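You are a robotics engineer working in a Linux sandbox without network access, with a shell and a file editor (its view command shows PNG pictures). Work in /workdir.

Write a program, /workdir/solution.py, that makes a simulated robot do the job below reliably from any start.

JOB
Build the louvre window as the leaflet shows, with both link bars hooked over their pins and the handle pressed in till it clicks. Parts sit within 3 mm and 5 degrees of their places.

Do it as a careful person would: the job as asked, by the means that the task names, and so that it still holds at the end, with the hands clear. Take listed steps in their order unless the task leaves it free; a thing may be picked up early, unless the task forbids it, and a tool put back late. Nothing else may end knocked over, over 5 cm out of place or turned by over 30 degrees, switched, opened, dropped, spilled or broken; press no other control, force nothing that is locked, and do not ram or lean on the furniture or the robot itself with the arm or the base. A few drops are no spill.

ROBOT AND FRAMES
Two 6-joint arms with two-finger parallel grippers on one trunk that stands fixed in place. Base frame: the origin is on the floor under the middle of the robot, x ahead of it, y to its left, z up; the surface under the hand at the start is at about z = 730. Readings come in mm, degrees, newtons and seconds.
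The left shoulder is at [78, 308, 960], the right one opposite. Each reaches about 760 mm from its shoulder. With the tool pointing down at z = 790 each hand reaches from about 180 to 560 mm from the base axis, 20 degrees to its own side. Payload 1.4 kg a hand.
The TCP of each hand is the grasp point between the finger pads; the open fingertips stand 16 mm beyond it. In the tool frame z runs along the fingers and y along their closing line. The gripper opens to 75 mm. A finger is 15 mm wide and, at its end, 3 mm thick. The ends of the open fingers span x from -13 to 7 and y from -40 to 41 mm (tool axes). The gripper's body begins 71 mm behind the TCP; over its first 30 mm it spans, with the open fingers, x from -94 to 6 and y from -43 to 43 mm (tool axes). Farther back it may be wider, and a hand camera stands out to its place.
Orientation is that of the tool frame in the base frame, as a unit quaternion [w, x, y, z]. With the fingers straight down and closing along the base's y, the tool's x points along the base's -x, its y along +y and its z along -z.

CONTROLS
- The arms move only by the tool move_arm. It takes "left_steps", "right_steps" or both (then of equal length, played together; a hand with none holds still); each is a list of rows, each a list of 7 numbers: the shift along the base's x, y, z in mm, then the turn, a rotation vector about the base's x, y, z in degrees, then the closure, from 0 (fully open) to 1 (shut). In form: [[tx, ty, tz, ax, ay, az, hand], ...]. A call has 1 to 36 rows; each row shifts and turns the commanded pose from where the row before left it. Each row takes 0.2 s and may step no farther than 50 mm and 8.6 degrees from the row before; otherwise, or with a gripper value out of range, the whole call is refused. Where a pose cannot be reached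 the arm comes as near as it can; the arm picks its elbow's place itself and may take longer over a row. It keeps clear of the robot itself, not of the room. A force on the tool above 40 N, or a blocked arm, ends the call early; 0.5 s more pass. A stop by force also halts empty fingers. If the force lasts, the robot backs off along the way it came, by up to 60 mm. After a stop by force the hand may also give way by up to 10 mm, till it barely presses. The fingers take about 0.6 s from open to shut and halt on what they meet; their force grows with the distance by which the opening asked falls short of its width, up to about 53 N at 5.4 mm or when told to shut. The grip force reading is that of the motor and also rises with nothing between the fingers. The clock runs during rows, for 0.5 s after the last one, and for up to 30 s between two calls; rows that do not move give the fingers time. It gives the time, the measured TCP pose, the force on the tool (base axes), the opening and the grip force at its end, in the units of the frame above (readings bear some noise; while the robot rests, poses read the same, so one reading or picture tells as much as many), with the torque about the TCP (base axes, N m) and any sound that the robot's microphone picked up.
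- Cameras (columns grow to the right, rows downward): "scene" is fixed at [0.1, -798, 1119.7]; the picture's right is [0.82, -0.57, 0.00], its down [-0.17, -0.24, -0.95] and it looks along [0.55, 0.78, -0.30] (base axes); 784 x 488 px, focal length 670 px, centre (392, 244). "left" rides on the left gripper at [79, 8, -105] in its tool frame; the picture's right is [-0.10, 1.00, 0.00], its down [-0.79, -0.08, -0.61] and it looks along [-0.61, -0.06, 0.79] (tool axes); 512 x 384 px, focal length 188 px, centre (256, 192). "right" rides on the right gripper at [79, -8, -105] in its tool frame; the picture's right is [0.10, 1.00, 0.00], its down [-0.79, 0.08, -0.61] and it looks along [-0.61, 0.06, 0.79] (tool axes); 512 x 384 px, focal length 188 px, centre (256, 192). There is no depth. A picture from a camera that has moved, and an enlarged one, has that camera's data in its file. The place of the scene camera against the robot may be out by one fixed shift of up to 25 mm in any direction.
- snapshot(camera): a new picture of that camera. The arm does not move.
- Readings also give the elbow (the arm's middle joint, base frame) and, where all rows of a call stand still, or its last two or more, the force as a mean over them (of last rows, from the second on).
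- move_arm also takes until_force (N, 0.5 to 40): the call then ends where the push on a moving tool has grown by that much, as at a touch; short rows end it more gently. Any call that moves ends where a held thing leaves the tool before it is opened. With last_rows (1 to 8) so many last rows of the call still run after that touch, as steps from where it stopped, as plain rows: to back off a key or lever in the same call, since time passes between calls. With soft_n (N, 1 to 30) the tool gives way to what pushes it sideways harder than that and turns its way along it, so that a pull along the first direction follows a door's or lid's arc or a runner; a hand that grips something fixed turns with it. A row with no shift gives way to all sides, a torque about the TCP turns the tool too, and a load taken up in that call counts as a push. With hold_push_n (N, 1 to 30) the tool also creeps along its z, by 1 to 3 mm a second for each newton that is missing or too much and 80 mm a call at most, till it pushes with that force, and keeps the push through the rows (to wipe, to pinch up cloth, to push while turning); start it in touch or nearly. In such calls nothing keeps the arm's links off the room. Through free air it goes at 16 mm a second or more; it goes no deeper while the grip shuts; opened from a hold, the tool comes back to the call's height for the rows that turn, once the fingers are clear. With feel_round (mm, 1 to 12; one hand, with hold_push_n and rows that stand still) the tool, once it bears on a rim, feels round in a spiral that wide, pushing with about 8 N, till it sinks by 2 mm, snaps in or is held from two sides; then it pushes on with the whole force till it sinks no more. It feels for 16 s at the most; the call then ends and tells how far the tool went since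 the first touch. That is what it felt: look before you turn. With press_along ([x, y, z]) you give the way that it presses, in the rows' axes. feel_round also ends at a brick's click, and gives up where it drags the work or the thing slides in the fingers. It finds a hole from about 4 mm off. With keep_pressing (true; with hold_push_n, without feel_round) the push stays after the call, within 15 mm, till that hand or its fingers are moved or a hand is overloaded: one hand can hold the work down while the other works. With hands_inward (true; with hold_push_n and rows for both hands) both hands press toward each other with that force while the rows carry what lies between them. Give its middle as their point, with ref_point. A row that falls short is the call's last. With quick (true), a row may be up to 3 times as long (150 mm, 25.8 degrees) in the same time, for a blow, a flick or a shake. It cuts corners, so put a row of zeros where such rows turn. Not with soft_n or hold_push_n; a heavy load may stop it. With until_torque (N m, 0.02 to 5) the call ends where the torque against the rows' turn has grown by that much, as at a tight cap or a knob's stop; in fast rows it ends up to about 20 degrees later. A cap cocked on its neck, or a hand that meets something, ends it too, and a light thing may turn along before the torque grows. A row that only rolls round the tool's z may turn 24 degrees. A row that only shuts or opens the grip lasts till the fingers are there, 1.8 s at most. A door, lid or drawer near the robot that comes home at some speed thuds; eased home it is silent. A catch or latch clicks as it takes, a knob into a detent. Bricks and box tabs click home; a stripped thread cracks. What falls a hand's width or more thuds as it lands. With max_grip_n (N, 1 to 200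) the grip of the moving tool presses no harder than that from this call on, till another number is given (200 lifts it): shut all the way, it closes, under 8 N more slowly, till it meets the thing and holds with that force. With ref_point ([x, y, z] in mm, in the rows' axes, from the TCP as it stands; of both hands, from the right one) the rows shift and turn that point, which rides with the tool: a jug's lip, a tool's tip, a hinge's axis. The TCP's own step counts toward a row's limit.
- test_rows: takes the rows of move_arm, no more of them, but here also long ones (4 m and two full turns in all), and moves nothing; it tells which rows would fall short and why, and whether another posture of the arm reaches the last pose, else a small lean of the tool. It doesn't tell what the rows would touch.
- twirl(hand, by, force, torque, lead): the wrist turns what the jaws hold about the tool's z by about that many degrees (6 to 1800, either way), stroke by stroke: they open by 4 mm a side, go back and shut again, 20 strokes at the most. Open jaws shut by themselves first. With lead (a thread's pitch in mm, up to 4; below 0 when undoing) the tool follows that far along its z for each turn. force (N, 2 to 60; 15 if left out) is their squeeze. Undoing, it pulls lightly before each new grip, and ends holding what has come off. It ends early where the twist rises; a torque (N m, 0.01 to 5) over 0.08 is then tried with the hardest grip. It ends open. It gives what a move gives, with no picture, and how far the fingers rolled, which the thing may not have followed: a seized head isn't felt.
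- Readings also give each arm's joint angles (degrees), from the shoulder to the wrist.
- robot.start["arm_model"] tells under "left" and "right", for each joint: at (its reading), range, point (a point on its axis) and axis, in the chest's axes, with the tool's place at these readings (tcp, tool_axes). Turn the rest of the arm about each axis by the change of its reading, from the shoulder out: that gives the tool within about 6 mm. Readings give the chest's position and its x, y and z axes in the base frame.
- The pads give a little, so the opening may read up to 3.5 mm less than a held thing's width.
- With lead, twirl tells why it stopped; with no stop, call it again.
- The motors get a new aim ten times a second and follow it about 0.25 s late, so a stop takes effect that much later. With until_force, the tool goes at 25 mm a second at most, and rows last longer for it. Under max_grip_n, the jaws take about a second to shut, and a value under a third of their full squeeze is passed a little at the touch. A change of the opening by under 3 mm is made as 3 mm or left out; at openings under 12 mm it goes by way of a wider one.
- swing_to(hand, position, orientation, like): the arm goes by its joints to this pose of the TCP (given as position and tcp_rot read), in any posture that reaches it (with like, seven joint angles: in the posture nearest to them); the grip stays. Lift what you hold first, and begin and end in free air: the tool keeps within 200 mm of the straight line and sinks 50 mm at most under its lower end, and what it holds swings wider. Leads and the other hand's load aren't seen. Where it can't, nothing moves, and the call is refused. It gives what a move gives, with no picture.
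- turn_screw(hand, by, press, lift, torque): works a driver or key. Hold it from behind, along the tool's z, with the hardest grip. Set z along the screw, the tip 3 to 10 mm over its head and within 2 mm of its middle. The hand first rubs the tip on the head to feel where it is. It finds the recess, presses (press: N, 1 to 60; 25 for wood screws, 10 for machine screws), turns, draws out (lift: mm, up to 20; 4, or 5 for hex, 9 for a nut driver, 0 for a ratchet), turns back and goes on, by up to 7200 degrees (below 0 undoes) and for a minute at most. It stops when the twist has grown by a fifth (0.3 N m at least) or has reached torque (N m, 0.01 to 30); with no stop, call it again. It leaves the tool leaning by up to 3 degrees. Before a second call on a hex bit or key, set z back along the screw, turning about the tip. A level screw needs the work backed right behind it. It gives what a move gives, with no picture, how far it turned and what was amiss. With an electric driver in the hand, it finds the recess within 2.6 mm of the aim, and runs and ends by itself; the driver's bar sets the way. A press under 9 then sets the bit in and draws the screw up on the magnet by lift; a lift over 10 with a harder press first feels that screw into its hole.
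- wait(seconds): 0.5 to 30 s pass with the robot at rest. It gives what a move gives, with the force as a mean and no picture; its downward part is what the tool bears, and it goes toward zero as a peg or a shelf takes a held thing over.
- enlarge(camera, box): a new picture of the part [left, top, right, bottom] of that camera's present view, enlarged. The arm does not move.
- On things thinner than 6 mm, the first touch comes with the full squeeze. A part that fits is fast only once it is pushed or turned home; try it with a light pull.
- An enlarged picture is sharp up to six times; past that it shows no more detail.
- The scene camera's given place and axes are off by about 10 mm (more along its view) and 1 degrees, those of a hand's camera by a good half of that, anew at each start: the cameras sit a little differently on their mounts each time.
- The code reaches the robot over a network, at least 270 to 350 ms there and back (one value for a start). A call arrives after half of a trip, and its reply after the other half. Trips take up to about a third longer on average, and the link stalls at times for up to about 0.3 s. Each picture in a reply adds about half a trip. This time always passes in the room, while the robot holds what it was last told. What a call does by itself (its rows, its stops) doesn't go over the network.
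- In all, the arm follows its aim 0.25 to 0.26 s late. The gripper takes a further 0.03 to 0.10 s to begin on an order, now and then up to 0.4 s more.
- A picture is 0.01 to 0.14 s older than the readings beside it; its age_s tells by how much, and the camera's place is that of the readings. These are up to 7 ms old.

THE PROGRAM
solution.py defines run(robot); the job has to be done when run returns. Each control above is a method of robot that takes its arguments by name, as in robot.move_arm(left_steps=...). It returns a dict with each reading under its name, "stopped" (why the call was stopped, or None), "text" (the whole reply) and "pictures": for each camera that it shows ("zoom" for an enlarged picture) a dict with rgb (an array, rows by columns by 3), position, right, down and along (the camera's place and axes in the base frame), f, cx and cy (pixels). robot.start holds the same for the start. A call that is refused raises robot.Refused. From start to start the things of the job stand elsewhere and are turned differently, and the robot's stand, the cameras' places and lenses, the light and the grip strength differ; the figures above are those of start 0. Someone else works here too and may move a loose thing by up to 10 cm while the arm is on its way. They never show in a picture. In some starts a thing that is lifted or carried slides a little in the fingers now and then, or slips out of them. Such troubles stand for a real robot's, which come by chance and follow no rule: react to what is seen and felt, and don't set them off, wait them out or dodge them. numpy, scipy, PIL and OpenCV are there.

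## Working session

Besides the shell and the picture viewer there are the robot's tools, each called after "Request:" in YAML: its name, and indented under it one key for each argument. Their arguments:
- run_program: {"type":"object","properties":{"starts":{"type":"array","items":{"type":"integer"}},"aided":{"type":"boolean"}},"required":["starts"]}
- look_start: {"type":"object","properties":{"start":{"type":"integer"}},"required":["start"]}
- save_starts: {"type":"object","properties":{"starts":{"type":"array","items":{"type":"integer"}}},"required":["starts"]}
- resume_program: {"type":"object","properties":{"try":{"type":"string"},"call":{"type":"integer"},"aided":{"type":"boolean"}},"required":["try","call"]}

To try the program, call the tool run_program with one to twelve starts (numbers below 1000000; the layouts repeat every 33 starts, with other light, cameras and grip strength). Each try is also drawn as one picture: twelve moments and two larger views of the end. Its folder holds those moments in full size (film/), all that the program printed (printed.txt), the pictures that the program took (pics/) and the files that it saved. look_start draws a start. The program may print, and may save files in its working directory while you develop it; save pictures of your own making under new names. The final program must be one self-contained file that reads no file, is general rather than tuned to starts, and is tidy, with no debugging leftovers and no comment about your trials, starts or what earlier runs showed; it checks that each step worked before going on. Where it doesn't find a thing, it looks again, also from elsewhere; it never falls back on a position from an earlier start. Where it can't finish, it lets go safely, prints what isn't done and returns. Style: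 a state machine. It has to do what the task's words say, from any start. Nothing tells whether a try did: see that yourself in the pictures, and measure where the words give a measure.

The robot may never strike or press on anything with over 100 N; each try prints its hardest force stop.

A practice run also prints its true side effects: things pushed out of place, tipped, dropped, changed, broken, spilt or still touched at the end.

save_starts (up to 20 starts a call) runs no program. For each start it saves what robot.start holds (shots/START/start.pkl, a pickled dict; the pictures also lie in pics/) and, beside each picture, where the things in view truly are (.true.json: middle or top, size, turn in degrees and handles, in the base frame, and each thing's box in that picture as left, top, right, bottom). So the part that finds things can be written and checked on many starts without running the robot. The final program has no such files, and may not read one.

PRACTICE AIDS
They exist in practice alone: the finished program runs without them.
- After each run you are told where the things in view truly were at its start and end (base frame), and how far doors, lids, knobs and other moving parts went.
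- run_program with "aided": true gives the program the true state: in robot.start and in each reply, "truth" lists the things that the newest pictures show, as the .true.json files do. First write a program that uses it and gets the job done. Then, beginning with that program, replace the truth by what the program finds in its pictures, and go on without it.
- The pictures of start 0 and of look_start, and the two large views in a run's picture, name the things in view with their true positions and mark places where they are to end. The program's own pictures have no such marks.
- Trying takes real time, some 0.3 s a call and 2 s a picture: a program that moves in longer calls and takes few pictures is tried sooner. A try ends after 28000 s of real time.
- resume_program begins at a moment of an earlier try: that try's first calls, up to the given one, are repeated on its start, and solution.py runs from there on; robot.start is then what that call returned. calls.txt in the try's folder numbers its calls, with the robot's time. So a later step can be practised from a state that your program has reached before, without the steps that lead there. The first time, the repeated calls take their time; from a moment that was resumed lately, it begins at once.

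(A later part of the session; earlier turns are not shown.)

```bash
cd /workdir; cat src/a_geometry.py src/b_models.py
```

```text
"""Builds the louvre window: six clips, three slats, two link bars and the handle, in the leaflet's order.

The hand cameras find the frame, and every sight of it also calibrates the arms. Each part is found by fitting
its model to the pictures, picked up, passed from hand to hand where reach or grip call for it, lined up by
eye and pressed home. Lengths are in mm, angles in degrees; a pose is a 4 x 4 matrix in the base frame.
"""
import copy
import functools
import itertools
import re

import cv2
import numpy as np
from scipy.sparse.csgraph import dijkstra
from scipy.spatial import ConvexHull
from scipy.spatial.distance import cdist
from scipy.spatial.transform import Rotation
from scipy.special import expit

TABLE = 730.0
UP = np.array([0.0, 0.0, 1.0])


class Setback(Exception):
    """A step did not work; the state machine decides how to go on."""


# ---------------------------------------------------------------- geometry

def norm(v):
    return np.linalg.norm(v, axis=-1)


def unit(v):
    v = np.asarray(v, float)
    return v / (norm(v)[..., None] + 1e-12)


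def pose(R=np.eye(3), p=(0, 0, 0)):
    T = np.zeros(np.broadcast_shapes(np.shape(R)[:-2], np.shape(p)[:-1]) + (4, 4))
    T[..., :3, :3], T[..., :3, 3], T[..., 3, 3] = R, p, 1
    return T


def shift(x, y, z):
    return pose(p=np.stack(np.broadcast_arrays(x, y, z), -1))


def turn(axis, degrees):
    """Turns about "x", "y" or "z", as poses."""
    k, a = "xyz".index(axis), np.radians(degrees)
    i, j = (k + 1) % 3, (k + 2) % 3
    T = np.zeros(np.shape(a) + (4, 4))
    T[..., k, k] = T[..., 3, 3] = 1
    T[..., i, i] = T[..., j, j] = np.cos(a)
    T[..., j, i], T[..., i, j] = np.sin(a), -np.sin(a)
    return T


def inv(T):
    R = np.swapaxes(T[..., :3, :3], -1, -2)
    return pose(R, -(R @ T[..., :3, 3:])[..., 0])


def put(T, points):
    """Points given in the axes of a pose (or of several), in the outer axes."""
    points = np.asarray(points, float)
    origin = T[..., :3, 3] if points.ndim == 1 else T[..., None, :3, 3]
    return points @ np.swapaxes(T[..., :3, :3], -1, -2) + origin


def nudge(T, step, about=None):
    """The pose shifted by step[:3] and turned by the rotation vector step[3:]."""
    step = np.asarray(step, float)
    about = T[..., :3, 3] if about is None else about
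    R = Rotation.from_rotvec(step[..., 3:].reshape(-1, 3), degrees=True).as_matrix().reshape(step.shape[:-1] + (3, 3))
    return pose(R @ T[..., :3, :3], about + (R @ (T[..., :3, 3] - about)[..., None])[..., 0] + step[..., :3])


def gap(A, B):
    """The step that nudges B onto A."""
    R = A[..., :3, :3] @ np.swapaxes(B[..., :3, :3], -1, -2)
    spin = Rotation.from_matrix(R.reshape(-1, 3, 3)).as_rotvec(degrees=True).reshape(R.shape[:-1])
    return np.concatenate([A[..., :3, 3] - B[..., :3, 3], spin], -1)


def heading(z, x, p=(0, 0, 0)):
    """Poses with this z axis whose x axis is as near to x as it can be."""
    z = unit(z)
    y = unit(np.cross(z, x))
    return pose(np.stack(np.broadcast_arrays(np.cross(y, z), y, z), -1), p)


def grid(*axes):
    """All combinations of the given values, as one array for each."""
    return [a.ravel().astype(float) for a in np.meshgrid(*axes, indexing="ij")]


def block(x, y, z):
    return np.stack(grid(x, y, z), -1)


def rod(axis, centre, rings, sides=24):
    """Corners of a round body along "x" or "z"; rings are (place on the axis, radius)."""
    a = np.arange(sides) * 2 * np.pi / sides
    corners = np.vstack([np.c_[centre[0] + r * np.cos(a), centre[1] + r * np.sin(a), np.full(sides, h)]
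                         for h, r in rings])
    return corners[:, [2, 0, 1]] if axis == "x" else corners


def beads(a, b, radius, spacing=None):
    """Balls (x, y, z, radius) in a row from a to b."""
    count = int(np.ceil(norm(np.subtract(b, a)) / (spacing or radius))) + 1
    return np.c_[np.linspace(a, b, count), np.full(count, radius)]


def carry(T, balls):
    centres = put(T, balls[:, :3])
    return np.concatenate([centres, np.broadcast_to(balls[:, 3:], centres.shape[:-1] + (1,))], -1)


def spiral(count):
    """Directions spread evenly over the sphere."""
    z, a = np.linspace(-1, 1, 2 * count + 1)[1::2], np.arange(count) * np.pi * (3 - np.sqrt(5))
    return np.c_[np.sqrt(1 - z ** 2) * np.cos(a), np.sqrt(1 - z ** 2) * np.sin(a), z]


DIRECTIONS = spiral(240)


class Shape:
    """A body made of convex solids, with points along its edges and along lines drawn on its faces.

    Boxes and balls stand for it where clearances are reckoned; its spots show its colour from any side.
    """

    def __init__(self, solids, spacing, lines=(), boxes=None, balls=None, colour=None, spots=None):
        self.solids, self.balls = [np.asarray(corners, float) for corners in solids], balls
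        self.colour, self.spots = colour, spots
        self.boxes = np.array([[np.min(c, 0), np.max(c, 0)] for c in boxes or self.solids])
        self.corners = block(*np.c_[self.boxes[:, 0].min(0), self.boxes[:, 1].max(0)])
        self.centre = self.corners.mean(0)
        self.radius = norm(np.vstack(self.solids) - self.centre).max()
        self.planes, rows = [], []
        for k, corners in enumerate(self.solids):
            hull = ConvexHull(corners)
            faces = hull.equations
            self.planes.append(faces[np.unique(faces.round(5), axis=0, return_index=True)[1]])
            for i, (triangle, neighbours) in enumerate(zip(hull.simplices, hull.neighbors)):
                for corner, j in enumerate(neighbours):
                    cosine = faces[i, :3] @ faces[j, :3]
                    if j > i and cosine < 0.99999:
                        a, b = corners[np.delete(triangle, corner)]
                        rows += self.along(a, b, spacing, faces[i, :3], faces[j, :3], cosine > 0.9, k)
        for line, normal in lines:
            for a, b in zip(line[:-1], line[1:]):
                rows += self.along(np.array(a, float), np.array(b, float), spacing / 2, normal, normal, False, -1)
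        rows = np.array(rows)
        points, one, two = rows[:, :3], rows[:, 6:9], rows[:, 9:12]
        buried = self.holds(points + 0.05 * unit(one + two))
        for a, b in ((one, two), (two, one)):
            beside = points + 0.05 * unit(b - a * np.sum(a * b, 1, keepdims=True))
            buried |= self.holds(beside - 0.05 * a) & ~self.holds(beside + 0.05 * a) & (rows[:, 13] >= 0)
        rows = rows[~buried]
        self.points, self.tangents, self.normals = rows[:, :3], rows[:, 3:6], rows[:, 6:12].reshape(-1, 2, 3)
        self.round, self.solid, self.length = rows[:, 12] > 0, rows[:, 13].astype(int), rows[:, 14]

    @staticmethod
    def along(a, b, spacing, one, two, is_round, solid):
        length = norm(b - a)
        n = max(1, round(length / spacing))
        return [[*(a + (b - a) * (i + 0.5) / n), *unit(b - a), *one, *two, is_round, solid, length / n]
                for i in range(n)]

    def holds(self, points):
        return np.any([(points @ E[:, :3].T + E[:, 3] < 0).all(1) for E in self.planes], 0)

    def hides(self, eye, points):
        """Which of the points the body hides from the eye."""
        hidden, rays = np.zeros(len(points), bool), points - eye
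        end = 1 - 0.3 / norm(rays)
        for E in self.planes:
            slope = rays @ E[:, :3].T
            t = -(E[:, :3] @ eye + E[:, 3] + 0.02) / np.where(np.abs(slope) < 1e-9, 1e-9, slope)
            hidden |= np.where(slope < 0, t, 0).max(1, initial=0) < np.minimum(np.where(slope < 0, 9, t).min(1), end)
        return hidden

    def seen(self, eye):
        """The edge points that the eye sees, and which of them lie on a rim."""
        facing = np.einsum("nj,nkj->nk", eye - self.points, self.normals) > 0
        rim = facing[:, 0] != facing[:, 1]
        index = np.flatnonzero(np.where(self.round, rim, facing.any(1)))
        index = index[~self.hides(eye, self.points[index])]
        return index, rim[index]

    def aspects(self):
        """For each direction: points spread over the edges seen from there, the way across each, and if it is outermost."""
        rows = []
        for direction in DIRECTIONS:
            eye = self.centre + direction * max(250, 2 * self.radius)
            index, _ = self.seen(eye)
            points, rays = self.points[index], unit(self.points[index] - eye)
            across = np.cross(self.tangents[index], rays)
            length = self.length[index] * norm(across)
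            across = unit(across) * np.where(np.sum(across * self.normals[index].sum(1), 1) < 0, -1, 1)[:, None]
            outer = ~self.hides(eye, points + 2 * across + 0.5 * self.radius * rays)
            way = np.cumsum(length * np.where(outer, 1, 0.4))
            rows.append(np.c_[points, across, outer][np.searchsorted(way, np.linspace(0, way[-1], 145)[1::2])])
        return np.array(rows, np.float32)


class Thing:
    """A shape at a pose. A part also notes how well the pictures bore it out, and its place in the frame once seated."""

    def __init__(self, shape, T):
        self.shape, self.T, self.merit, self.seat = shape, T, 0.0, None

    @property
    def centre(self):
        return put(self.T, self.shape.centre)

    @property
    def balls(self):
        return carry(self.T, self.shape.balls)

    @property
    def corners(self):
        return put(self.T, self.shape.corners)

    def distance(self, points):
        """How far the points lie outside the thing's boxes."""
        local = put(inv(self.T), points)[..., None, :]
        out = np.maximum(self.shape.boxes[:, 0] - local, local - self.shape.boxes[:, 1])
        return (norm(np.maximum(out, 0)) + np.minimum(out.max(-1), 0)).min(-1)

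    def clearance(self, balls, most=30.0):
        """The least distance to each set of balls, up to a bound."""
        corners, centres, radii = self.corners, balls[..., :3], balls[..., 3]
        near = np.maximum(corners.min(0) - centres, centres - corners.max(0)).max(-1) < radii + most
        room = np.full(radii.shape, most)
        room[near] = self.distance(centres[near]) - radii[near]
        return np.minimum(room.min(-1), most)


# ---------------------------------------------------------------- the parts, each in its own axes

JAMB, SOCKET_X, SOCKET_PITCH, FRAME_TOP = 107.0, 119.0, 88.0, 44.0
BUSH, BUSH_TOP = (139.0, -44.0), 62.0
PIN_Z, NOTCH_TOP, BOSS = 76.0, 17.0, (92.0, 0.0)


def loop(x, y, z):
    return [(x[0], y[0], z), (x[1], y[0], z), (x[1], y[1], z), (x[0], y[1], z), (x[0], y[0], z)], UP


def frame_shape():
    """Origin on the table under its middle, +x toward the jamb with the bush."""
    high = (0, FRAME_TOP)
    solids = [block((s * 128, s * 150), (-153, 153), high) for s in (-1, 1)]
    solids += [block((-128, 128), (s * 135, s * 153), high) for s in (-1, 1)]
    solids += [block((s * 110, s * 128), (-135, 135), high) for s in (-1, 1)]
    solids += [rod("z", BUSH, [(FRAME_TOP, 9.5), (BUSH_TOP, 9.5)])]
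    lines = [loop((x - 4, x + 4), (y - 8, y + 8), FRAME_TOP)
             for x in (-SOCKET_X, SOCKET_X) for y in (-SOCKET_PITCH, 0, SOCKET_PITCH)]
    lines += [([(s * 128, -135, FRAME_TOP), (s * 128, 135, FRAME_TOP)], UP) for s in (-1, 1)]
    hole = rod("z", BUSH, [(BUSH_TOP, 5)], 12)
    return Shape(solids, 8, lines + [(np.vstack([hole, hole[:1]]), UP)])


def frame_marks():
    """Pairs of spots at the height of the frame's top, the first lighter than the second, with their weights."""
    rows = [(x, y + side, x, y, 4) for x in (-SOCKET_X, SOCKET_X) for y in (-SOCKET_PITCH, 0, SOCKET_PITCH)
            for side in (-22, 22)]
    for s, t in itertools.product((-1, 1), np.linspace(-1, 1, 8)):
        rows += [(s * 143, t * 140, s * 157, t * 140, 1), (s * 117, t * 115, s * 103, t * 115, 1),
                 (t * 140, s * 146, t * 140, s * 160, 1), (t * 95, s * 142, t * 95, s * 128, 1)]
    rows = np.array(rows, float)
    return np.c_[np.vstack([rows[:, :2], rows[:, 2:4]]), np.full(2 * len(rows), FRAME_TOP)], rows[:, 4]


def clip_shape():
    """Origin at the foot, z up the channel, +x toward the tongue and the pin."""
    solids = [block((-16.5, 2.5), (s * 3, s * 6), (3.5, 84)) for s in (-1, 1)]
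    solids += [np.vstack([block((-16.5, 2.5), (s * 3, s * 6), [84]), block((-16.5, 2.5), (s * 5.5, s * 6), [90])])
               for s in (-1, 1)]
    solids += [block((-0.5, 2.5), (-3, 3), (3.5, 90)), block((-16.5, 2.5), (-6, 6), (0, 3.5)),
               block((2.5, 16), (-8, 8), (40, 50)),
               np.vstack([block((8, 16), (-8, 8), (18, 40)), block((10, 14), (-6, 6), [14])]),
               *(rod("x", (0, PIN_Z), [(a, r), (b, r)], 16) for a, b, r in ((2.5, 5, 5), (5, 11.5, 3), (11.5, 14, 5)))]
    boxes = [block((-16.5, 2.5), (-6, 6), (0, 90)), block((2.5, 16), (-8, 8), (14, 50)),
             block((2.5, 14), (-5, 5), (71, 81))]
    balls = [beads((x, 0, 5), (x, 0, 85), 6.3) for x in (-11, -3)] + [beads((9, 0, 20), (9, 0, 43), 8.5), (9, 0, 76, 6)]
    spots = np.vstack([block((-12, -2), [0], np.linspace(5, 85, 8)), block([12], [0], (22, 33, 45))])
    return Shape(solids, 3, boxes=boxes, balls=np.vstack(balls), colour="dark", spots=spots)


def slat_shape():
    """Origin in the middle of the lower edge, x along it."""
    x, z = grid(np.linspace(-101, 101, 25), np.linspace(4, 96, 12))
    return Shape([block((-105.5, 105.5), (-2.5, 2.5), (0, 100))], 6, balls=np.c_[x, 0 * x, z, 0 * x + 4],
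                 colour="green", spots=block(np.linspace(-100, 100, 9), [0], (30, 65, 99)))


def bar_shape():
    """Origin in the middle of the notched edge, x along it."""
    stops = np.array([-111.2, -SOCKET_PITCH, 0, SOCKET_PITCH, 111.2])
    teeth = [np.vstack([block((a + 3.2, b - 3.2), (-2, 2), (4.5, NOTCH_TOP)), block((a + 6, b - 6), (-2, 2), [0])])
             for a, b in zip(stops[:-1], stops[1:])]
    balls = np.vstack([beads((-105, 0, z), (105, 0, z), 3.5, 7) for z in (3.5, 12, 20.5)])
    return Shape([block((-108, 108), (-2, 2), (NOTCH_TOP, 24)), *teeth], 4, boxes=[block((-108, 108), (-2, 2), (0, 24))],
                 balls=balls, colour="gleaming", spots=block(np.linspace(-105, 105, 22), [0], [24]))


def handle_shape():
    """Origin at the end of the shank, z toward the grip."""
    solids = [rod("z", (0, 0), rings) for rings in ([(0, 4), (35, 4)], [(35, 4.5), (41, 8), (70, 8.8), (79, 6)])]
    balls = np.vstack([beads((0, 0, 4), (0, 0, 36), 4.2), beads((0, 0, 44), (0, 0, 71), 9)])
    return Shape(solids, 3, balls=balls, colour="dark", spots=block((-3, 3), (-3, 3), (43, 53, 63, 74)))


def tray_shape():
    """Origin on the table, x toward the boss that holds the handle."""
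    spots = list(itertools.product((-90, -30, 30), (-32, 32)))
    pockets = [block((x - 11.5, x + 11.5), (y - 14, y + 14), (6, 18)) for x, y in spots]
    return Shape([block((-108, 115), (-50, 50), (0, 6)), *pockets, rod("z", BOSS, [(6, 12), (22, 12)])], 5,
                 [loop((x - 6.5, x + 6.5), (y - 9.5, y + 9.5), 18) for x, y in spots],
                 colour="orange", spots=block(np.linspace(-100, 107, 8), (-43, 0, 43), [6]))


def leaflet_shape():
    """A board that leans back; origin in the middle of its foot, x away from the reader."""
    x, y = grid(np.linspace(8, 124, 5), np.linspace(-196, 196, 8))
    steps = [block((z / 2, 195), (-210, 210), (z, z + 14)) for z in range(0, 255, 14)]
    return Shape([np.vstack([block((0, 2), (-210, 210), [0]), block((132, 134), (-210, 210), [265])])], 10,
                 boxes=steps, colour="pale", spots=np.c_[x, y, 2 * x])


CLIP, SLAT, BAR, HANDLE, TRAY = clip_shape(), slat_shape(), bar_shape(), handle_shape(), tray_shape()
FRAME, LEAFLET = frame_shape(), leaflet_shape()
BAR_RACK = Shape([block((x - 10, x + 10), (-20, 20), (0, 14)) for x in (-45, 45)], 20)
FRAME_MARKS, FRAME_WEIGHTS = frame_marks()
```

```bash
cd /workdir; cat src/c_arm.py src/e_motion.py
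```

```text
# ---------------------------------------------------------------- the arms

UPPER_ARM, FOREARM, WRIST, ELBOW_BEND = 264.0, 252.24, 73.9, 13.76
WRIST_TO_TCP = np.array([44.0, 0.0, 166.3])
JOINT_LOW = np.array([-148, -88, 2, -88, 2, -118.0])
JOINT_HIGH = np.array([173, 118, 175, 88, 178, 118.0])
FULL_OPENING = 75.0
FINGER_Z = (-50, -42, -32, -26, -13, -6, 16)
FINGER_BACK = (-100, -80, -55, -48, -33, -27, -7)
FINGER_THICKNESS = (24, 20, 15, 12, 8.5, 7, 3)
LINK_BALLS = (beads((0, 0, 60), (0, 0, UPPER_ARM), 42),
              beads((0, 0, 0), (0, 0, FOREARM - 40), 46),
              np.vstack([beads((0, 0, 0), (0, 0, WRIST), 38), beads((-25, 0, WRIST), (-70, 0, WRIST), 37)]))
PALM_BALLS = np.vstack([beads((-44, 0, -100), (-44, 0, -170), 32), beads((0, 0, -125), (70, 0, -125), 8)]
                       + [beads((-84, y, -68), (-10, y, -68), 20) for y in (-24, 0, 24)])


def finger_balls():
    """Balls that fill the finger on the tool's +y side, with its pad at y = 0."""
    rows, z = [], 14.3
    while z > FINGER_Z[0]:
        r = np.interp(z, FINGER_Z, FINGER_THICKNESS) / 2
        rows.append(beads((6.5 - r, r, z), (np.interp(z, FINGER_Z, FINGER_BACK) + 1.3 * r, r, z), r + 0.3, 2 * r))
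        z -= 1.9 * r
    rib = beads((3, 0, -8), (3, 0, -64), 4.5, 8)
    rib[:, 1] = np.interp(rib[:, 2], FINGER_Z, FINGER_THICKNESS) - 3
    return np.vstack([*rows, rib, beads((-4, 12, -58), (-88, 12, -58), 13, 21)])


def fingertips(opening):
    """The ends of both fingers, in the tool's axes."""
    tip = np.vstack([block((-4.5, 5.5), (0, 2.5), [15.1]), block((-17, 6.5), (0, 4.8), [0])]) + [0, opening / 2, 0]
    shape = Shape([tip, tip * [1, -1, 1]], 1)
    shape.length = shape.length * (shape.points[:, 2] > 1)
    return shape


FINGER_BALLS = finger_balls()


def camera_pose(picture):
    axes = np.array([picture["right"], picture["down"], picture["along"]]).T
    return pose(Rotation.from_matrix(axes).as_matrix(), picture["position"])


class Arm:
    """One arm: its kinematics, the errors of its readings, and what it holds.

    Plans are made in true joint angles; the motors' readings differ from those by an offset and a sag.
    The errors are: six joint offsets, the sag of two wrist joints, five for the base and six for the camera.
    """

    def __init__(self, side, start):
        self.side, self.sign = side, 1 if side == "right" else -1
        self.drawn_base = shift(60, -300 * self.sign, start["chest position"][2])
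        self.errors = np.zeros(19)
        self.held, self.closure = None, 0.0
        self.read(start)
        self.aim = self.motors.copy()
        self.drawn_mount = inv(self.fk(self.motors, self.drawn_base)) @ camera_pose(start["pictures"][side])

    def base(self, errors=None):
        return nudge(self.drawn_base, (self.errors if errors is None else errors)[..., 8:13] @ np.eye(5, 6))

    def links(self, q, base=None):
        """Poses of the upper arm, forearm, wrist and tool."""
        q = np.moveaxis(q, -1, 0)
        base = self.base() if base is None else base
        upper = base @ turn("z", self.sign * q[0]) @ shift(20, 0, 0) @ turn("y", q[1])
        fore = upper @ shift(0, 0, UPPER_ARM) @ turn("y", q[2] - ELBOW_BEND)
        wrist = fore @ shift(0, 0, FOREARM) @ turn("y", q[3] + ELBOW_BEND)
        roll = turn("x", self.sign * (q[4] - 90)) @ turn("z", self.sign * q[5])
        return upper, fore, wrist, wrist @ shift(0, 0, WRIST) @ roll @ shift(*WRIST_TO_TCP)

    def fk(self, q, base=None):
        return self.links(q, base)[3]

    def ik(self, T, margin=2.0):
        """Joint angles for tool poses; NaN where the arm can't get there with this many degrees to spare."""
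        T = inv(self.base()) @ T
        wrist = put(T, -WRIST_TO_TCP)
        azimuth = np.degrees(np.arctan2(wrist[..., 1], wrist[..., 0]))
        M = turn("z", -azimuth) @ T
        pitch = np.arctan2(M[..., 0, 2], M[..., 2, 2]) % (2 * np.pi)
        out = norm(wrist[..., :2]) - 20 - WRIST * np.sin(pitch)
        up = wrist[..., 2] - WRIST * np.cos(pitch)
        cosine = (out ** 2 + up ** 2 - UPPER_ARM ** 2 - FOREARM ** 2) / (2 * UPPER_ARM * FOREARM)
        bend = np.arccos(np.clip(cosine, -1, 1))
        lift = np.arctan2(out, up) - np.arctan2(FOREARM * np.sin(bend), UPPER_ARM + FOREARM * np.cos(bend))
        q = np.degrees(np.stack([self.sign * np.radians(azimuth), lift, bend, pitch - lift - bend,
                                 self.sign * np.arcsin(np.clip(-M[..., 1, 2], -1, 1)),
                                 self.sign * np.arctan2(M[..., 1, 0], M[..., 1, 1])], -1))
        q += [0, 0, ELBOW_BEND, -ELBOW_BEND, 90, 0]
        return np.where((self.room(q) > margin)[..., None], q, np.nan)

    def room(self, q):
        """Degrees left to the nearest joint limit, or to a nearly straight elbow."""
        motors = q - self.errors[:6]
        limits = np.minimum(motors - JOINT_LOW, JOINT_HIGH - motors).min(-1)
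        return np.minimum(limits, (motors[..., 2] - ELBOW_BEND - 14) / 2)

    def gravity(self, q):
        """Rough torques (N m) of the arm's weight on its joints."""
        a, b, c = (np.radians(q[..., 1:k].sum(-1) - bend) for k, bend in ((2, 0), (3, ELBOW_BEND), (4, 0)))
        side = np.radians(q[..., 4] - 90)
        wrist = np.sin(c) * (0.96 + 0.48 * np.cos(side))
        elbow = wrist + 5.1 * np.sin(b)
        return np.stack([0 * a, elbow + 8.2 * np.sin(a), elbow, wrist, -0.48 * np.sin(side) * np.cos(c), 0 * a], -1)

    def deflection(self, q, errors=None):
        """True joint angles less the motors' readings."""
        errors = self.errors if errors is None else errors
        return errors[..., :6] + errors[..., 6:8] @ np.eye(6)[3:5] * self.gravity(q)

    def friction(self, q):
        """Degrees by which each joint trails its command."""
        return [0.2, 0.25, 0.2, 0.3, 0.3, 0.3] + np.abs(self.gravity(q)) * [0, 0.06, 0.03, 0, 0, 0]

    def mount(self, errors=None):
        return self.drawn_mount @ nudge(np.eye(4), (self.errors if errors is None else errors)[..., 13:])

    def camera(self, motors, errors=None):
        return self.fk(motors + self.deflection(motors, errors), self.base(errors)) @ self.mount(errors)

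    @property
    def q(self):
        return self.motors + self.deflection(self.motors)

    @property
    def tool(self):
        return self.fk(self.q)

    def read(self, reply):
        """Takes over the readings; the finer pose reading sharpens the joint angles."""
        q = np.delete(reply[self.side + "_joint angles"], 2)
        axes = Rotation.from_quat(np.roll(reply[self.side + "_tcp_rot"], -1)).as_matrix()
        T, trust = self.fk(q, self.drawn_base), np.array([1, 1, 1, 1.6, 1.6, 1.6]) / 0.1
        J = gap(self.fk(q + 0.01 * np.eye(6), self.drawn_base), T).T * trust[:, None] / 0.01
        miss = gap(pose(axes, reply[self.side + "_position"]), T) * trust
        self.motors = q + np.linalg.solve(J.T @ J + np.eye(6) / 0.04 ** 2, J.T @ miss)
        self.opening = reply[self.side + "_width"]
        self.force = np.array(reply.get(self.side + "_mean force", reply[self.side + "_contact_force"]))

    def hand_balls(self, opening):
        """The gripper and its camera as balls in the tool's axes."""
        finger = FINGER_BALLS + [0, opening / 2, 0, 0]
        return np.vstack([finger, finger * [1, -1, 1, 1], PALM_BALLS, [88, -8 * self.sign, -122, 19]])

    def balls(self, q, opening):
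        """Upper arm, forearm, wrist and hand as balls, in this order."""
        return np.concatenate([carry(T, balls) for T, balls in
                               zip(self.links(q), [*LINK_BALLS, self.hand_balls(opening)])], -2)

    def own_room(self, q, balls):
        """The least distance from the wrist, the hand and its load to the arm's own base, upper arm and forearm."""
        upper, fore = (T[..., None, :3, 3] for T in self.links(q)[:2])
        balls, room = balls[..., len(LINK_BALLS[0]) + len(LINK_BALLS[1]):, :], np.inf
        for a, b in ((self.base()[:3, 3] - 100 * UP, upper), (upper, fore)):
            share = np.clip(np.sum((balls[..., :3] - a) * unit(b - a), -1) / norm(b - a), 0, 1)
            room = np.minimum(room, (norm(balls[..., :3] - a - share[..., None] * (b - a)) - balls[..., 3]).min(-1) - 51)
        return room


# ---------------------------------------------------------------- calibration

class Calibration:
    """Finds the arms' errors from all sightings of the fingers and of landmarks that lie flat on the table."""

    DOUBT = np.r_[1, 0.4, 0.6, 2.5, 2, 2.8, 0.4, 0.6, 9, 2.5, 2.5, 0.45, 0.45, 3.5, 3.5, 6, 0.35, 0.35, 0.35]
    USUAL = np.array([20.0, 25, 100, 50, 90, 0])
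    SCATTER = np.array([0.7, 0.7, 0.7, 0.12, 0.12, 0.12])
    FLAT = np.eye(6)[[0, 1, 5]]

    def __init__(self, arms):
        self.arms, self.landmarks = arms, []
        self.sightings = {arm: [] for arm in arms}

    def add(self, outline, on_hand=False):
        """Notes where a camera stood, in the axes of the thing that it saw."""
        view, thing = outline.view, outline.thing
        if not on_hand and thing not in self.landmarks:
            self.landmarks.append(thing)
        A, b = outline.equations()
        lever = about_origin(view.eye) @ np.kron(np.eye(2), thing.T[:3, :3])
        H, g = lever.T @ A @ lever, -lever.T @ b
        soften = np.linalg.inv(np.eye(6) + H * (self.SCATTER * (0.4 if on_hand else 1)) ** 2)
        H = soften @ H + np.diag([1e-3] * 3 + [1e-2] * 3)
        seen = nudge(inv(thing.T) @ view.T, np.linalg.solve(H, soften @ g))
        landmark = -1 if on_hand else self.landmarks.index(thing)
        self.sightings[view.arm].append((view.motors, seen, np.linalg.cholesky((H + H.T) / 2).T, landmark))

    def misses(self, x):
        """Weighted misses for each row of x: both arms' errors, then a nudge for each landmark.

        Besides the sightings it counts that the fingertips usually lie within some mm of where they are read.
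        """
        marks = nudge(np.array([thing.T for thing in self.landmarks]), x[:, 38:].reshape(len(x), -1, 3) @ self.FLAT)
        out = []
        for k, arm in enumerate(self.arms):
            errors = x[:, None, 19 * k:19 * k + 19]
            usual = arm.fk(self.USUAL + arm.deflection(self.USUAL, errors), arm.base(errors))
            out.append(gap(usual, arm.fk(self.USUAL, arm.drawn_base)) * [0.3, 0.17, 0.3, 0, 0, 0])
            if self.sightings[arm]:
                motors, seen, weights, landmark = map(np.array, zip(*self.sightings[arm]))
                cameras = np.where(landmark[:, None, None] < 0, arm.mount(errors),
                                   inv(marks)[:, landmark] @ arm.camera(motors, errors))
                out.append(np.einsum("nij,xnj->xni", weights, gap(cameras, seen)))
        return np.concatenate(out, 1)

    def solve(self):
        prior = np.diag(1 / np.r_[self.DOUBT, self.DOUBT, [200, 200, 50] * len(self.landmarks)] ** 2)
        for _ in range(3):
            x = np.concatenate([arm.errors for arm in self.arms] + [np.zeros(3 * len(self.landmarks))])
            misses = self.misses(x + 0.001 * np.eye(len(x) + 1, len(x), -1))
            trust = (1 + np.sum(misses[0] ** 2, 1, keepdims=True) / 25) ** -0.5
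            J, r = ((misses[1:] - misses[0]) * trust).reshape(len(x), -1).T / 0.001, (misses[0] * trust).ravel()
            x -= np.linalg.solve(J.T @ J + prior, J.T @ r + prior @ x)
            for k, arm in enumerate(self.arms):
                arm.errors = x[19 * k:19 * k + 19]
            for thing, step in zip(self.landmarks, x[38:].reshape(-1, 3)):
                thing.T = nudge(thing.T, step @ self.FLAT)
        self.cov, self.chi = np.linalg.inv(J.T @ J + prior), np.sum(misses[0] ** 2, 1)  #DEV


# ---------------------------------------------------------------- moving and looking

ROW_MM, ROW_DEGREES = 38.0, 7.0
CEILING = 1300.0
JOINT_COST = np.array([1.3, 1.3, 1.1, 1.0, 1.0, 0.9])
PLATFORM = Shape([block((-150, 169), (-425, 425), (0, 131)), block((-150, 30), (-60, 60), (0, 600))], 400)


def between(balls, others):
    """The least distance from each set of balls to the other balls."""
    flat = balls.reshape(-1, 4)
    low, high = (others[:, :3] - others[:, 3:]).min(0), (others[:, :3] + others[:, 3:]).max(0)
    near = np.maximum(low - flat[:, :3], flat[:, :3] - high).max(1) < flat[:, 3] + 60
    room = np.full(len(flat), 60.0)
    if near.any():
        room[near] = (cdist(flat[near, :3], others[:, :3]) - others[:, 3]).min(1) - flat[near, 3]
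    return room.reshape(balls.shape[:-1]).min(-1)


def fill(path, step):
    """The joint path with points put in, so that no joint moves by more than step between two."""
    legs = [np.linspace(a, b, int(np.abs(b - a).max() / step) + 2)[1:] for a, b in zip(path[:-1], path[1:])]
    return np.vstack([path[0], *legs])


class Body:
    """The robot as a whole: takes pictures, and moves the arms clear of the things that it knows of."""

    def __init__(self, robot):
        self.robot = robot
        self.left, self.right = self.arms = [Arm(side, robot.start) for side in ("left", "right")]
        self.calibration = Calibration(self.arms)
        self.things = [Thing(PLATFORM, shift(0, 0, TABLE))]
        self.random = np.random.default_rng(0)
        self.heard = ""

    def other(self, arm):
        return self.right if arm is self.left else self.left

    # -- room

    def balls(self, arm, q=None, opening=None, load=True):
        """The arm as balls, with the part that it holds."""
        q = arm.q if q is None else q
        balls = arm.balls(q, arm.opening if opening is None else opening)
        if load and arm.held:
            balls = np.concatenate([balls, carry(arm.fk(q) @ arm.grip, arm.held.shape.balls)], -2)
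        return balls

    def clearance(self, balls, skip=()):
        """The least distance from each set of balls to the table and the things on it."""
        room = np.minimum(balls[..., 2] - balls[..., 3] - TABLE, CEILING - balls[..., 2] - balls[..., 3]).min(-1)
        for thing in self.things:
            if thing not in skip:
                room = np.minimum(room, thing.clearance(balls))
        return room

    def room(self, arm, q, others, opening=None):
        """Clearance of the arm at these joint angles; the other arm counts as 12 mm thicker than it is."""
        balls = self.balls(arm, q, opening)
        return np.min([self.clearance(balls), between(balls, others) - 12, arm.own_room(q, balls)], 0)

    def route(self, arm, goal, others, opening=None, margin=14.0):
        """A short, free joint path to the goal, or None: a road map whose edges are checked when needed."""
        ends = np.array([arm.q, goal])
        ends_room = self.room(arm, ends, others, opening)
        if ends_room[1] < 0:
            return None

        def is_free(a, b):
            q = fill([a, b], 2.0)
            tools = arm.fk(np.vstack([q, ends]))[:, :3, 3]
            needed = np.minimum((ends_room - 2 + 0.25 * cdist(tools[:-2], tools[-2:])).min(1), margin)
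            return all((self.room(arm, q[k::3], others, opening) >= needed[k::3]).all() for k in range(min(3, len(q))))

        if is_free(*ends):
            return ends
        tools = arm.fk(ends)
        lifts = [shift(0, 0, h) @ tools for h in (40, 90, 150)] + [tools @ shift(0, 0, -h) for h in (50, 110)]
        mix = self.random.uniform(-0.1, 1.1, (500, 6))
        strays = ends[0] + mix * (ends[1] - ends[0]) + self.random.normal(0, 14, (500, 6))
        nodes = np.vstack([arm.ik(np.vstack(lifts)), strays])
        nodes = nodes[arm.room(nodes) > 2][:260]
        nodes = np.vstack([ends, nodes[self.room(arm, nodes, others, opening) > margin][:90]])
        cost, checked = cdist(nodes * JOINT_COST, nodes * JOINT_COST) + 10, set()
        for _ in range(250):
            lengths, before = dijkstra(cost, indices=0, return_predecessors=True)
            if np.isinf(lengths[1]):
                break
            chain = [1]
            while chain[0]:
                chain.insert(0, before[chain[0]])
            for edge in zip(chain[:-1], chain[1:]):
                if edge not in checked and not is_free(*nodes[list(edge)]):
                    cost[edge] = cost[edge[::-1]] = np.inf
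                    break
                checked.add(edge)
            else:
                return nodes[chain]
        return None

    # -- moving

    @staticmethod
    def pace(arm, path, speed):
        """The joint path cut into rows of at most speed mm, eased in and out."""
        q = fill(path, 1.0)
        tools = arm.fk(q)
        steps = gap(tools[1:], tools[:-1])
        spin = np.maximum(norm(steps[:, 3:]), np.abs(np.diff(q, axis=0)).max(1))
        way = np.r_[0, np.cumsum(np.maximum(norm(steps[:, :3]) / speed, spin / min(ROW_DEGREES, speed / 2)) + 1e-9)]
        count = int(np.ceil(way[-1] + 0.9))
        strides = np.r_[0.55, np.ones(count - 2), 0.55] if count > 2 else np.ones(count)
        marks = np.cumsum(strides) / strides.sum() * way[-1]
        return np.stack([np.interp(marks, way, column) for column in q.T], -1)

    def call(self, method, **arguments):
        reply = getattr(self.robot, method)(**arguments)
        if "left_position" in reply:
            for arm in self.arms:
                arm.read(reply)
        self.heard += " ".join(re.findall("click", reply["text"]))
        return reply

    def send(self, aims, rest=0):
        """Plays the arms' motor aims, a row for each; tells whether all rows were run."""
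        rows = {}
        for arm, series in aims.items():
            tools, rows[arm] = arm.fk(np.vstack([arm.aim, series]), arm.drawn_base), []
            for step in gap(tools[1:], tools[:-1]):
                parts = int(max(norm(step[:3]) / 49.5, norm(step[3:]) / 8.5)) + 1
                rows[arm] += [[*map(float, step / parts), arm.closure]] * parts
            arm.aim = series[-1]
        count = max(map(len, rows.values())) + rest
        for arm in rows:
            rows[arm] += [[0.0] * 6 + [arm.closure]] * (count - len(rows[arm]))
        for k in range(0, count, 36):
            reply = self.call("move_arm", **{arm.side + "_steps": rows[arm][k:k + 36] for arm in rows})
            if reply["stopped"] or "out of reach" in reply["text"]:
                dbg.log("CUT", reply["stopped"], re.findall(".*out of reach.*", reply["text"]))  #DEV
                for arm in rows:
                    arm.aim = arm.motors.copy()
                return False
        return True

    def follow(self, plans, rest=0, free=True):
        """Moves the arms through rows of true joint angles; each aim leads its joint by that joint's friction."""
        aims, before = {}, {arm: arm.motors for arm in plans}
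        for arm, rows in plans.items():
            motors, aim, aims[arm] = arm.motors, arm.aim, []
            for q in rows:
                goal, band = q - arm.deflection(q), arm.friction(q)
                moves = np.abs(goal - motors) > 0.04
                aim = np.where(moves, goal + band * np.sign(goal - motors), aim)
                motors = np.where(moves, goal, motors)
                aims[arm].append(aim)
        done = self.send({arm: np.array(series) for arm, series in aims.items()}, rest)
        for arm in plans if free else ():
            lead, band = arm.aim - arm.motors, arm.friction(arm.q)
            way = np.sign(aims[arm][-1] - plans[arm][-1] + arm.deflection(plans[arm][-1]))
            trailing = done & ((arm.motors - before[arm]) * way > 0.15)
            arm.aim = arm.motors + np.where(trailing, band * way, np.clip(lead, -band, band))
        dbg.moved(self, plans, done)  #DEV
        return done

    def travel(self, goals, openings=None):
        """Takes one or both arms to joint goals through free air, together where they stay clear of each other."""
        openings = {arm: max(arm.opening, FULL_OPENING * (1 - arm.closure)) for arm in goals}
        for _ in range(3):
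            for order in itertools.permutations(goals):
                plans, at = {}, {}
                for arm in order:
                    other = self.other(arm)
                    path = self.route(arm, goals[arm], self.balls(other, at.get(other)), openings[arm])
                    if path is None:
                        break
                    plans[arm], at[arm] = self.pace(arm, path, ROW_MM), goals[arm]
                else:
                    break
            else:
                raise Setback("there is no free way for the arms")
            if not (self.follow(plans) if self.keep_apart(plans) else all(self.follow({a: plans[a]}) for a in plans)):
                raise Setback("an arm was stopped on its way")
            goals = {arm: q for arm, q in goals.items() if np.abs(arm.q - q).max() > 4}
            if not goals:
                return
        raise Setback("an arm does not get where it should")

    def keep_apart(self, plans):
        if len(plans) < 2:
            return True
        count = max(map(len, plans.values()))
        one, two = (self.balls(arm, rows[np.minimum(np.arange(count), len(rows) - 1)]) for arm, rows in plans.items())
        return min(between(a, b) for a, b in zip(one, two)) > 30

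    def line(self, arm, start, goal):
        """Joint angles along the straight way between two tool poses, or None."""
        step = gap(goal, start)
        count = int(max(norm(step[:3]) / 6, norm(step[3:]) / 3)) + 2
        q = arm.ik(nudge(start, np.linspace(0, 1, count)[:, None] * step), margin=-0.5)
        return None if np.isnan(q).any() else q

    def glide(self, arm, *goals, speed=15.0, rest=0, free=True):
        """Moves the tool along straight lines through the poses."""
        lines = [self.line(arm, a, b) for a, b in zip((arm.tool, *goals), goals)]
        if any(line is None for line in lines):
            raise Setback(f"the {arm.side} hand can't go straight to where it should")
        if not self.follow({arm: self.pace(arm, np.vstack(lines), speed)}, rest, free):
            raise Setback(f"the {arm.side} hand was stopped")

    def settle(self, arm, goal, within=1.0, speed=15.0):
        """Glides to a pose in free air and takes out what friction leaves of the error."""
        for _ in range(4):
            self.glide(arm, goal, speed=speed)
            if norm(gap(arm.tool, goal) * [1, 1, 1, 1, 1, 1]) < within:
                return

    def set_fingers(self, arm, opening):
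        arm.closure = float(np.clip(1 - opening / FULL_OPENING, 0, 1))
        self.send({arm: arm.aim[None]})

    # -- looking

    def look(self, arm, points=None, margin=12.0):
        """A picture from a hand's camera: its whole view, or the part that holds the points, with a margin (mm)."""
        if points is None:
            picture = self.call("snapshot", camera=arm.side)["pictures"][arm.side]
        else:
            whole = self.robot.start["pictures"][arm.side]
            size, local = np.array(whole["rgb"].shape[1::-1]), put(inv(arm.camera(arm.motors)), points)
            depth = np.maximum(local[:, 2:], 30)
            pixels, rim = local[:, :2] / depth * whole["f"] + [whole["cx"], whole["cy"]], margin * whole["f"] / depth
            low, high = np.clip([(pixels - rim).min(0), (pixels + rim).max(0)], 0, size)
            span = size * np.clip(((high - low) / size).max(), 1 / 6, 1)
            corner = np.clip((low + high - span) / 2, 0, size - span)
            box = [int(edge) for edge in np.r_[corner, corner + span].round()]
            picture = self.call("enlarge", camera=arm.side, box=box)["pictures"]["zoom"]
        view = View(picture, arm, np.vstack([self.balls(each, load=False) for each in self.arms]))
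        dbg.seen(view)  #DEV
        return view

    def vantage(self, arm, points, distances, cost, others, skip=()):
        """Joint angles from which the arm's camera has a free sight of the points, or None.

        cost(directions, q) rates the directions from the points to the camera; a degree of travel counts 1.
        """
        count, target = 16000, points.mean(0)
        rise = np.arcsin(self.random.uniform(0.45, 1, count))
        azimuth, roll = self.random.uniform(-np.pi, np.pi, (2, count))
        directions = np.c_[np.cos(rise) * np.cos(azimuth), np.cos(rise) * np.sin(azimuth), np.sin(rise)]
        eyes = target + directions * self.random.uniform(*distances, (count, 1))
        rays = np.c_[self.random.uniform(-0.55, 0.55, count), self.random.uniform(-0.55, -0.25, count), np.ones(count)]
        cameras = heading(-directions, np.c_[np.cos(roll), np.sin(roll), 0 * roll], eyes) @ inv(heading(rays, [1, 0, 0]))
        q = arm.ik(cameras @ inv(arm.mount()), margin=5)
        directions, eyes, cameras, q = (each[np.isfinite(q[:, 0])] for each in (directions, eyes, cameras, q))
        local = put(inv(cameras), points)
        u, v = np.abs(local[..., 0] / local[..., 2]), local[..., 1] / local[..., 2]
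        lost = np.maximum(np.maximum(u - 1.25, -0.95 - v), v + 0.1 - 0.3 * np.maximum(u - 0.35, 0))
        costs = norm((q - arm.q) * JOINT_COST) + cost(directions, q) + 1500 * np.clip(lost, 0, 0.3).mean(1)
        for batch in np.array_split(np.argsort(costs)[:600], 15):
            for k in batch[self.room(arm, q[batch], others) > 20] if len(batch) else ():
                sight = beads(target + 45 * directions[k], eyes[k], 4, 8)
                if self.clearance(sight, skip) > 0 and between(sight, others) > 15:
                    return q[k]
        return None
```

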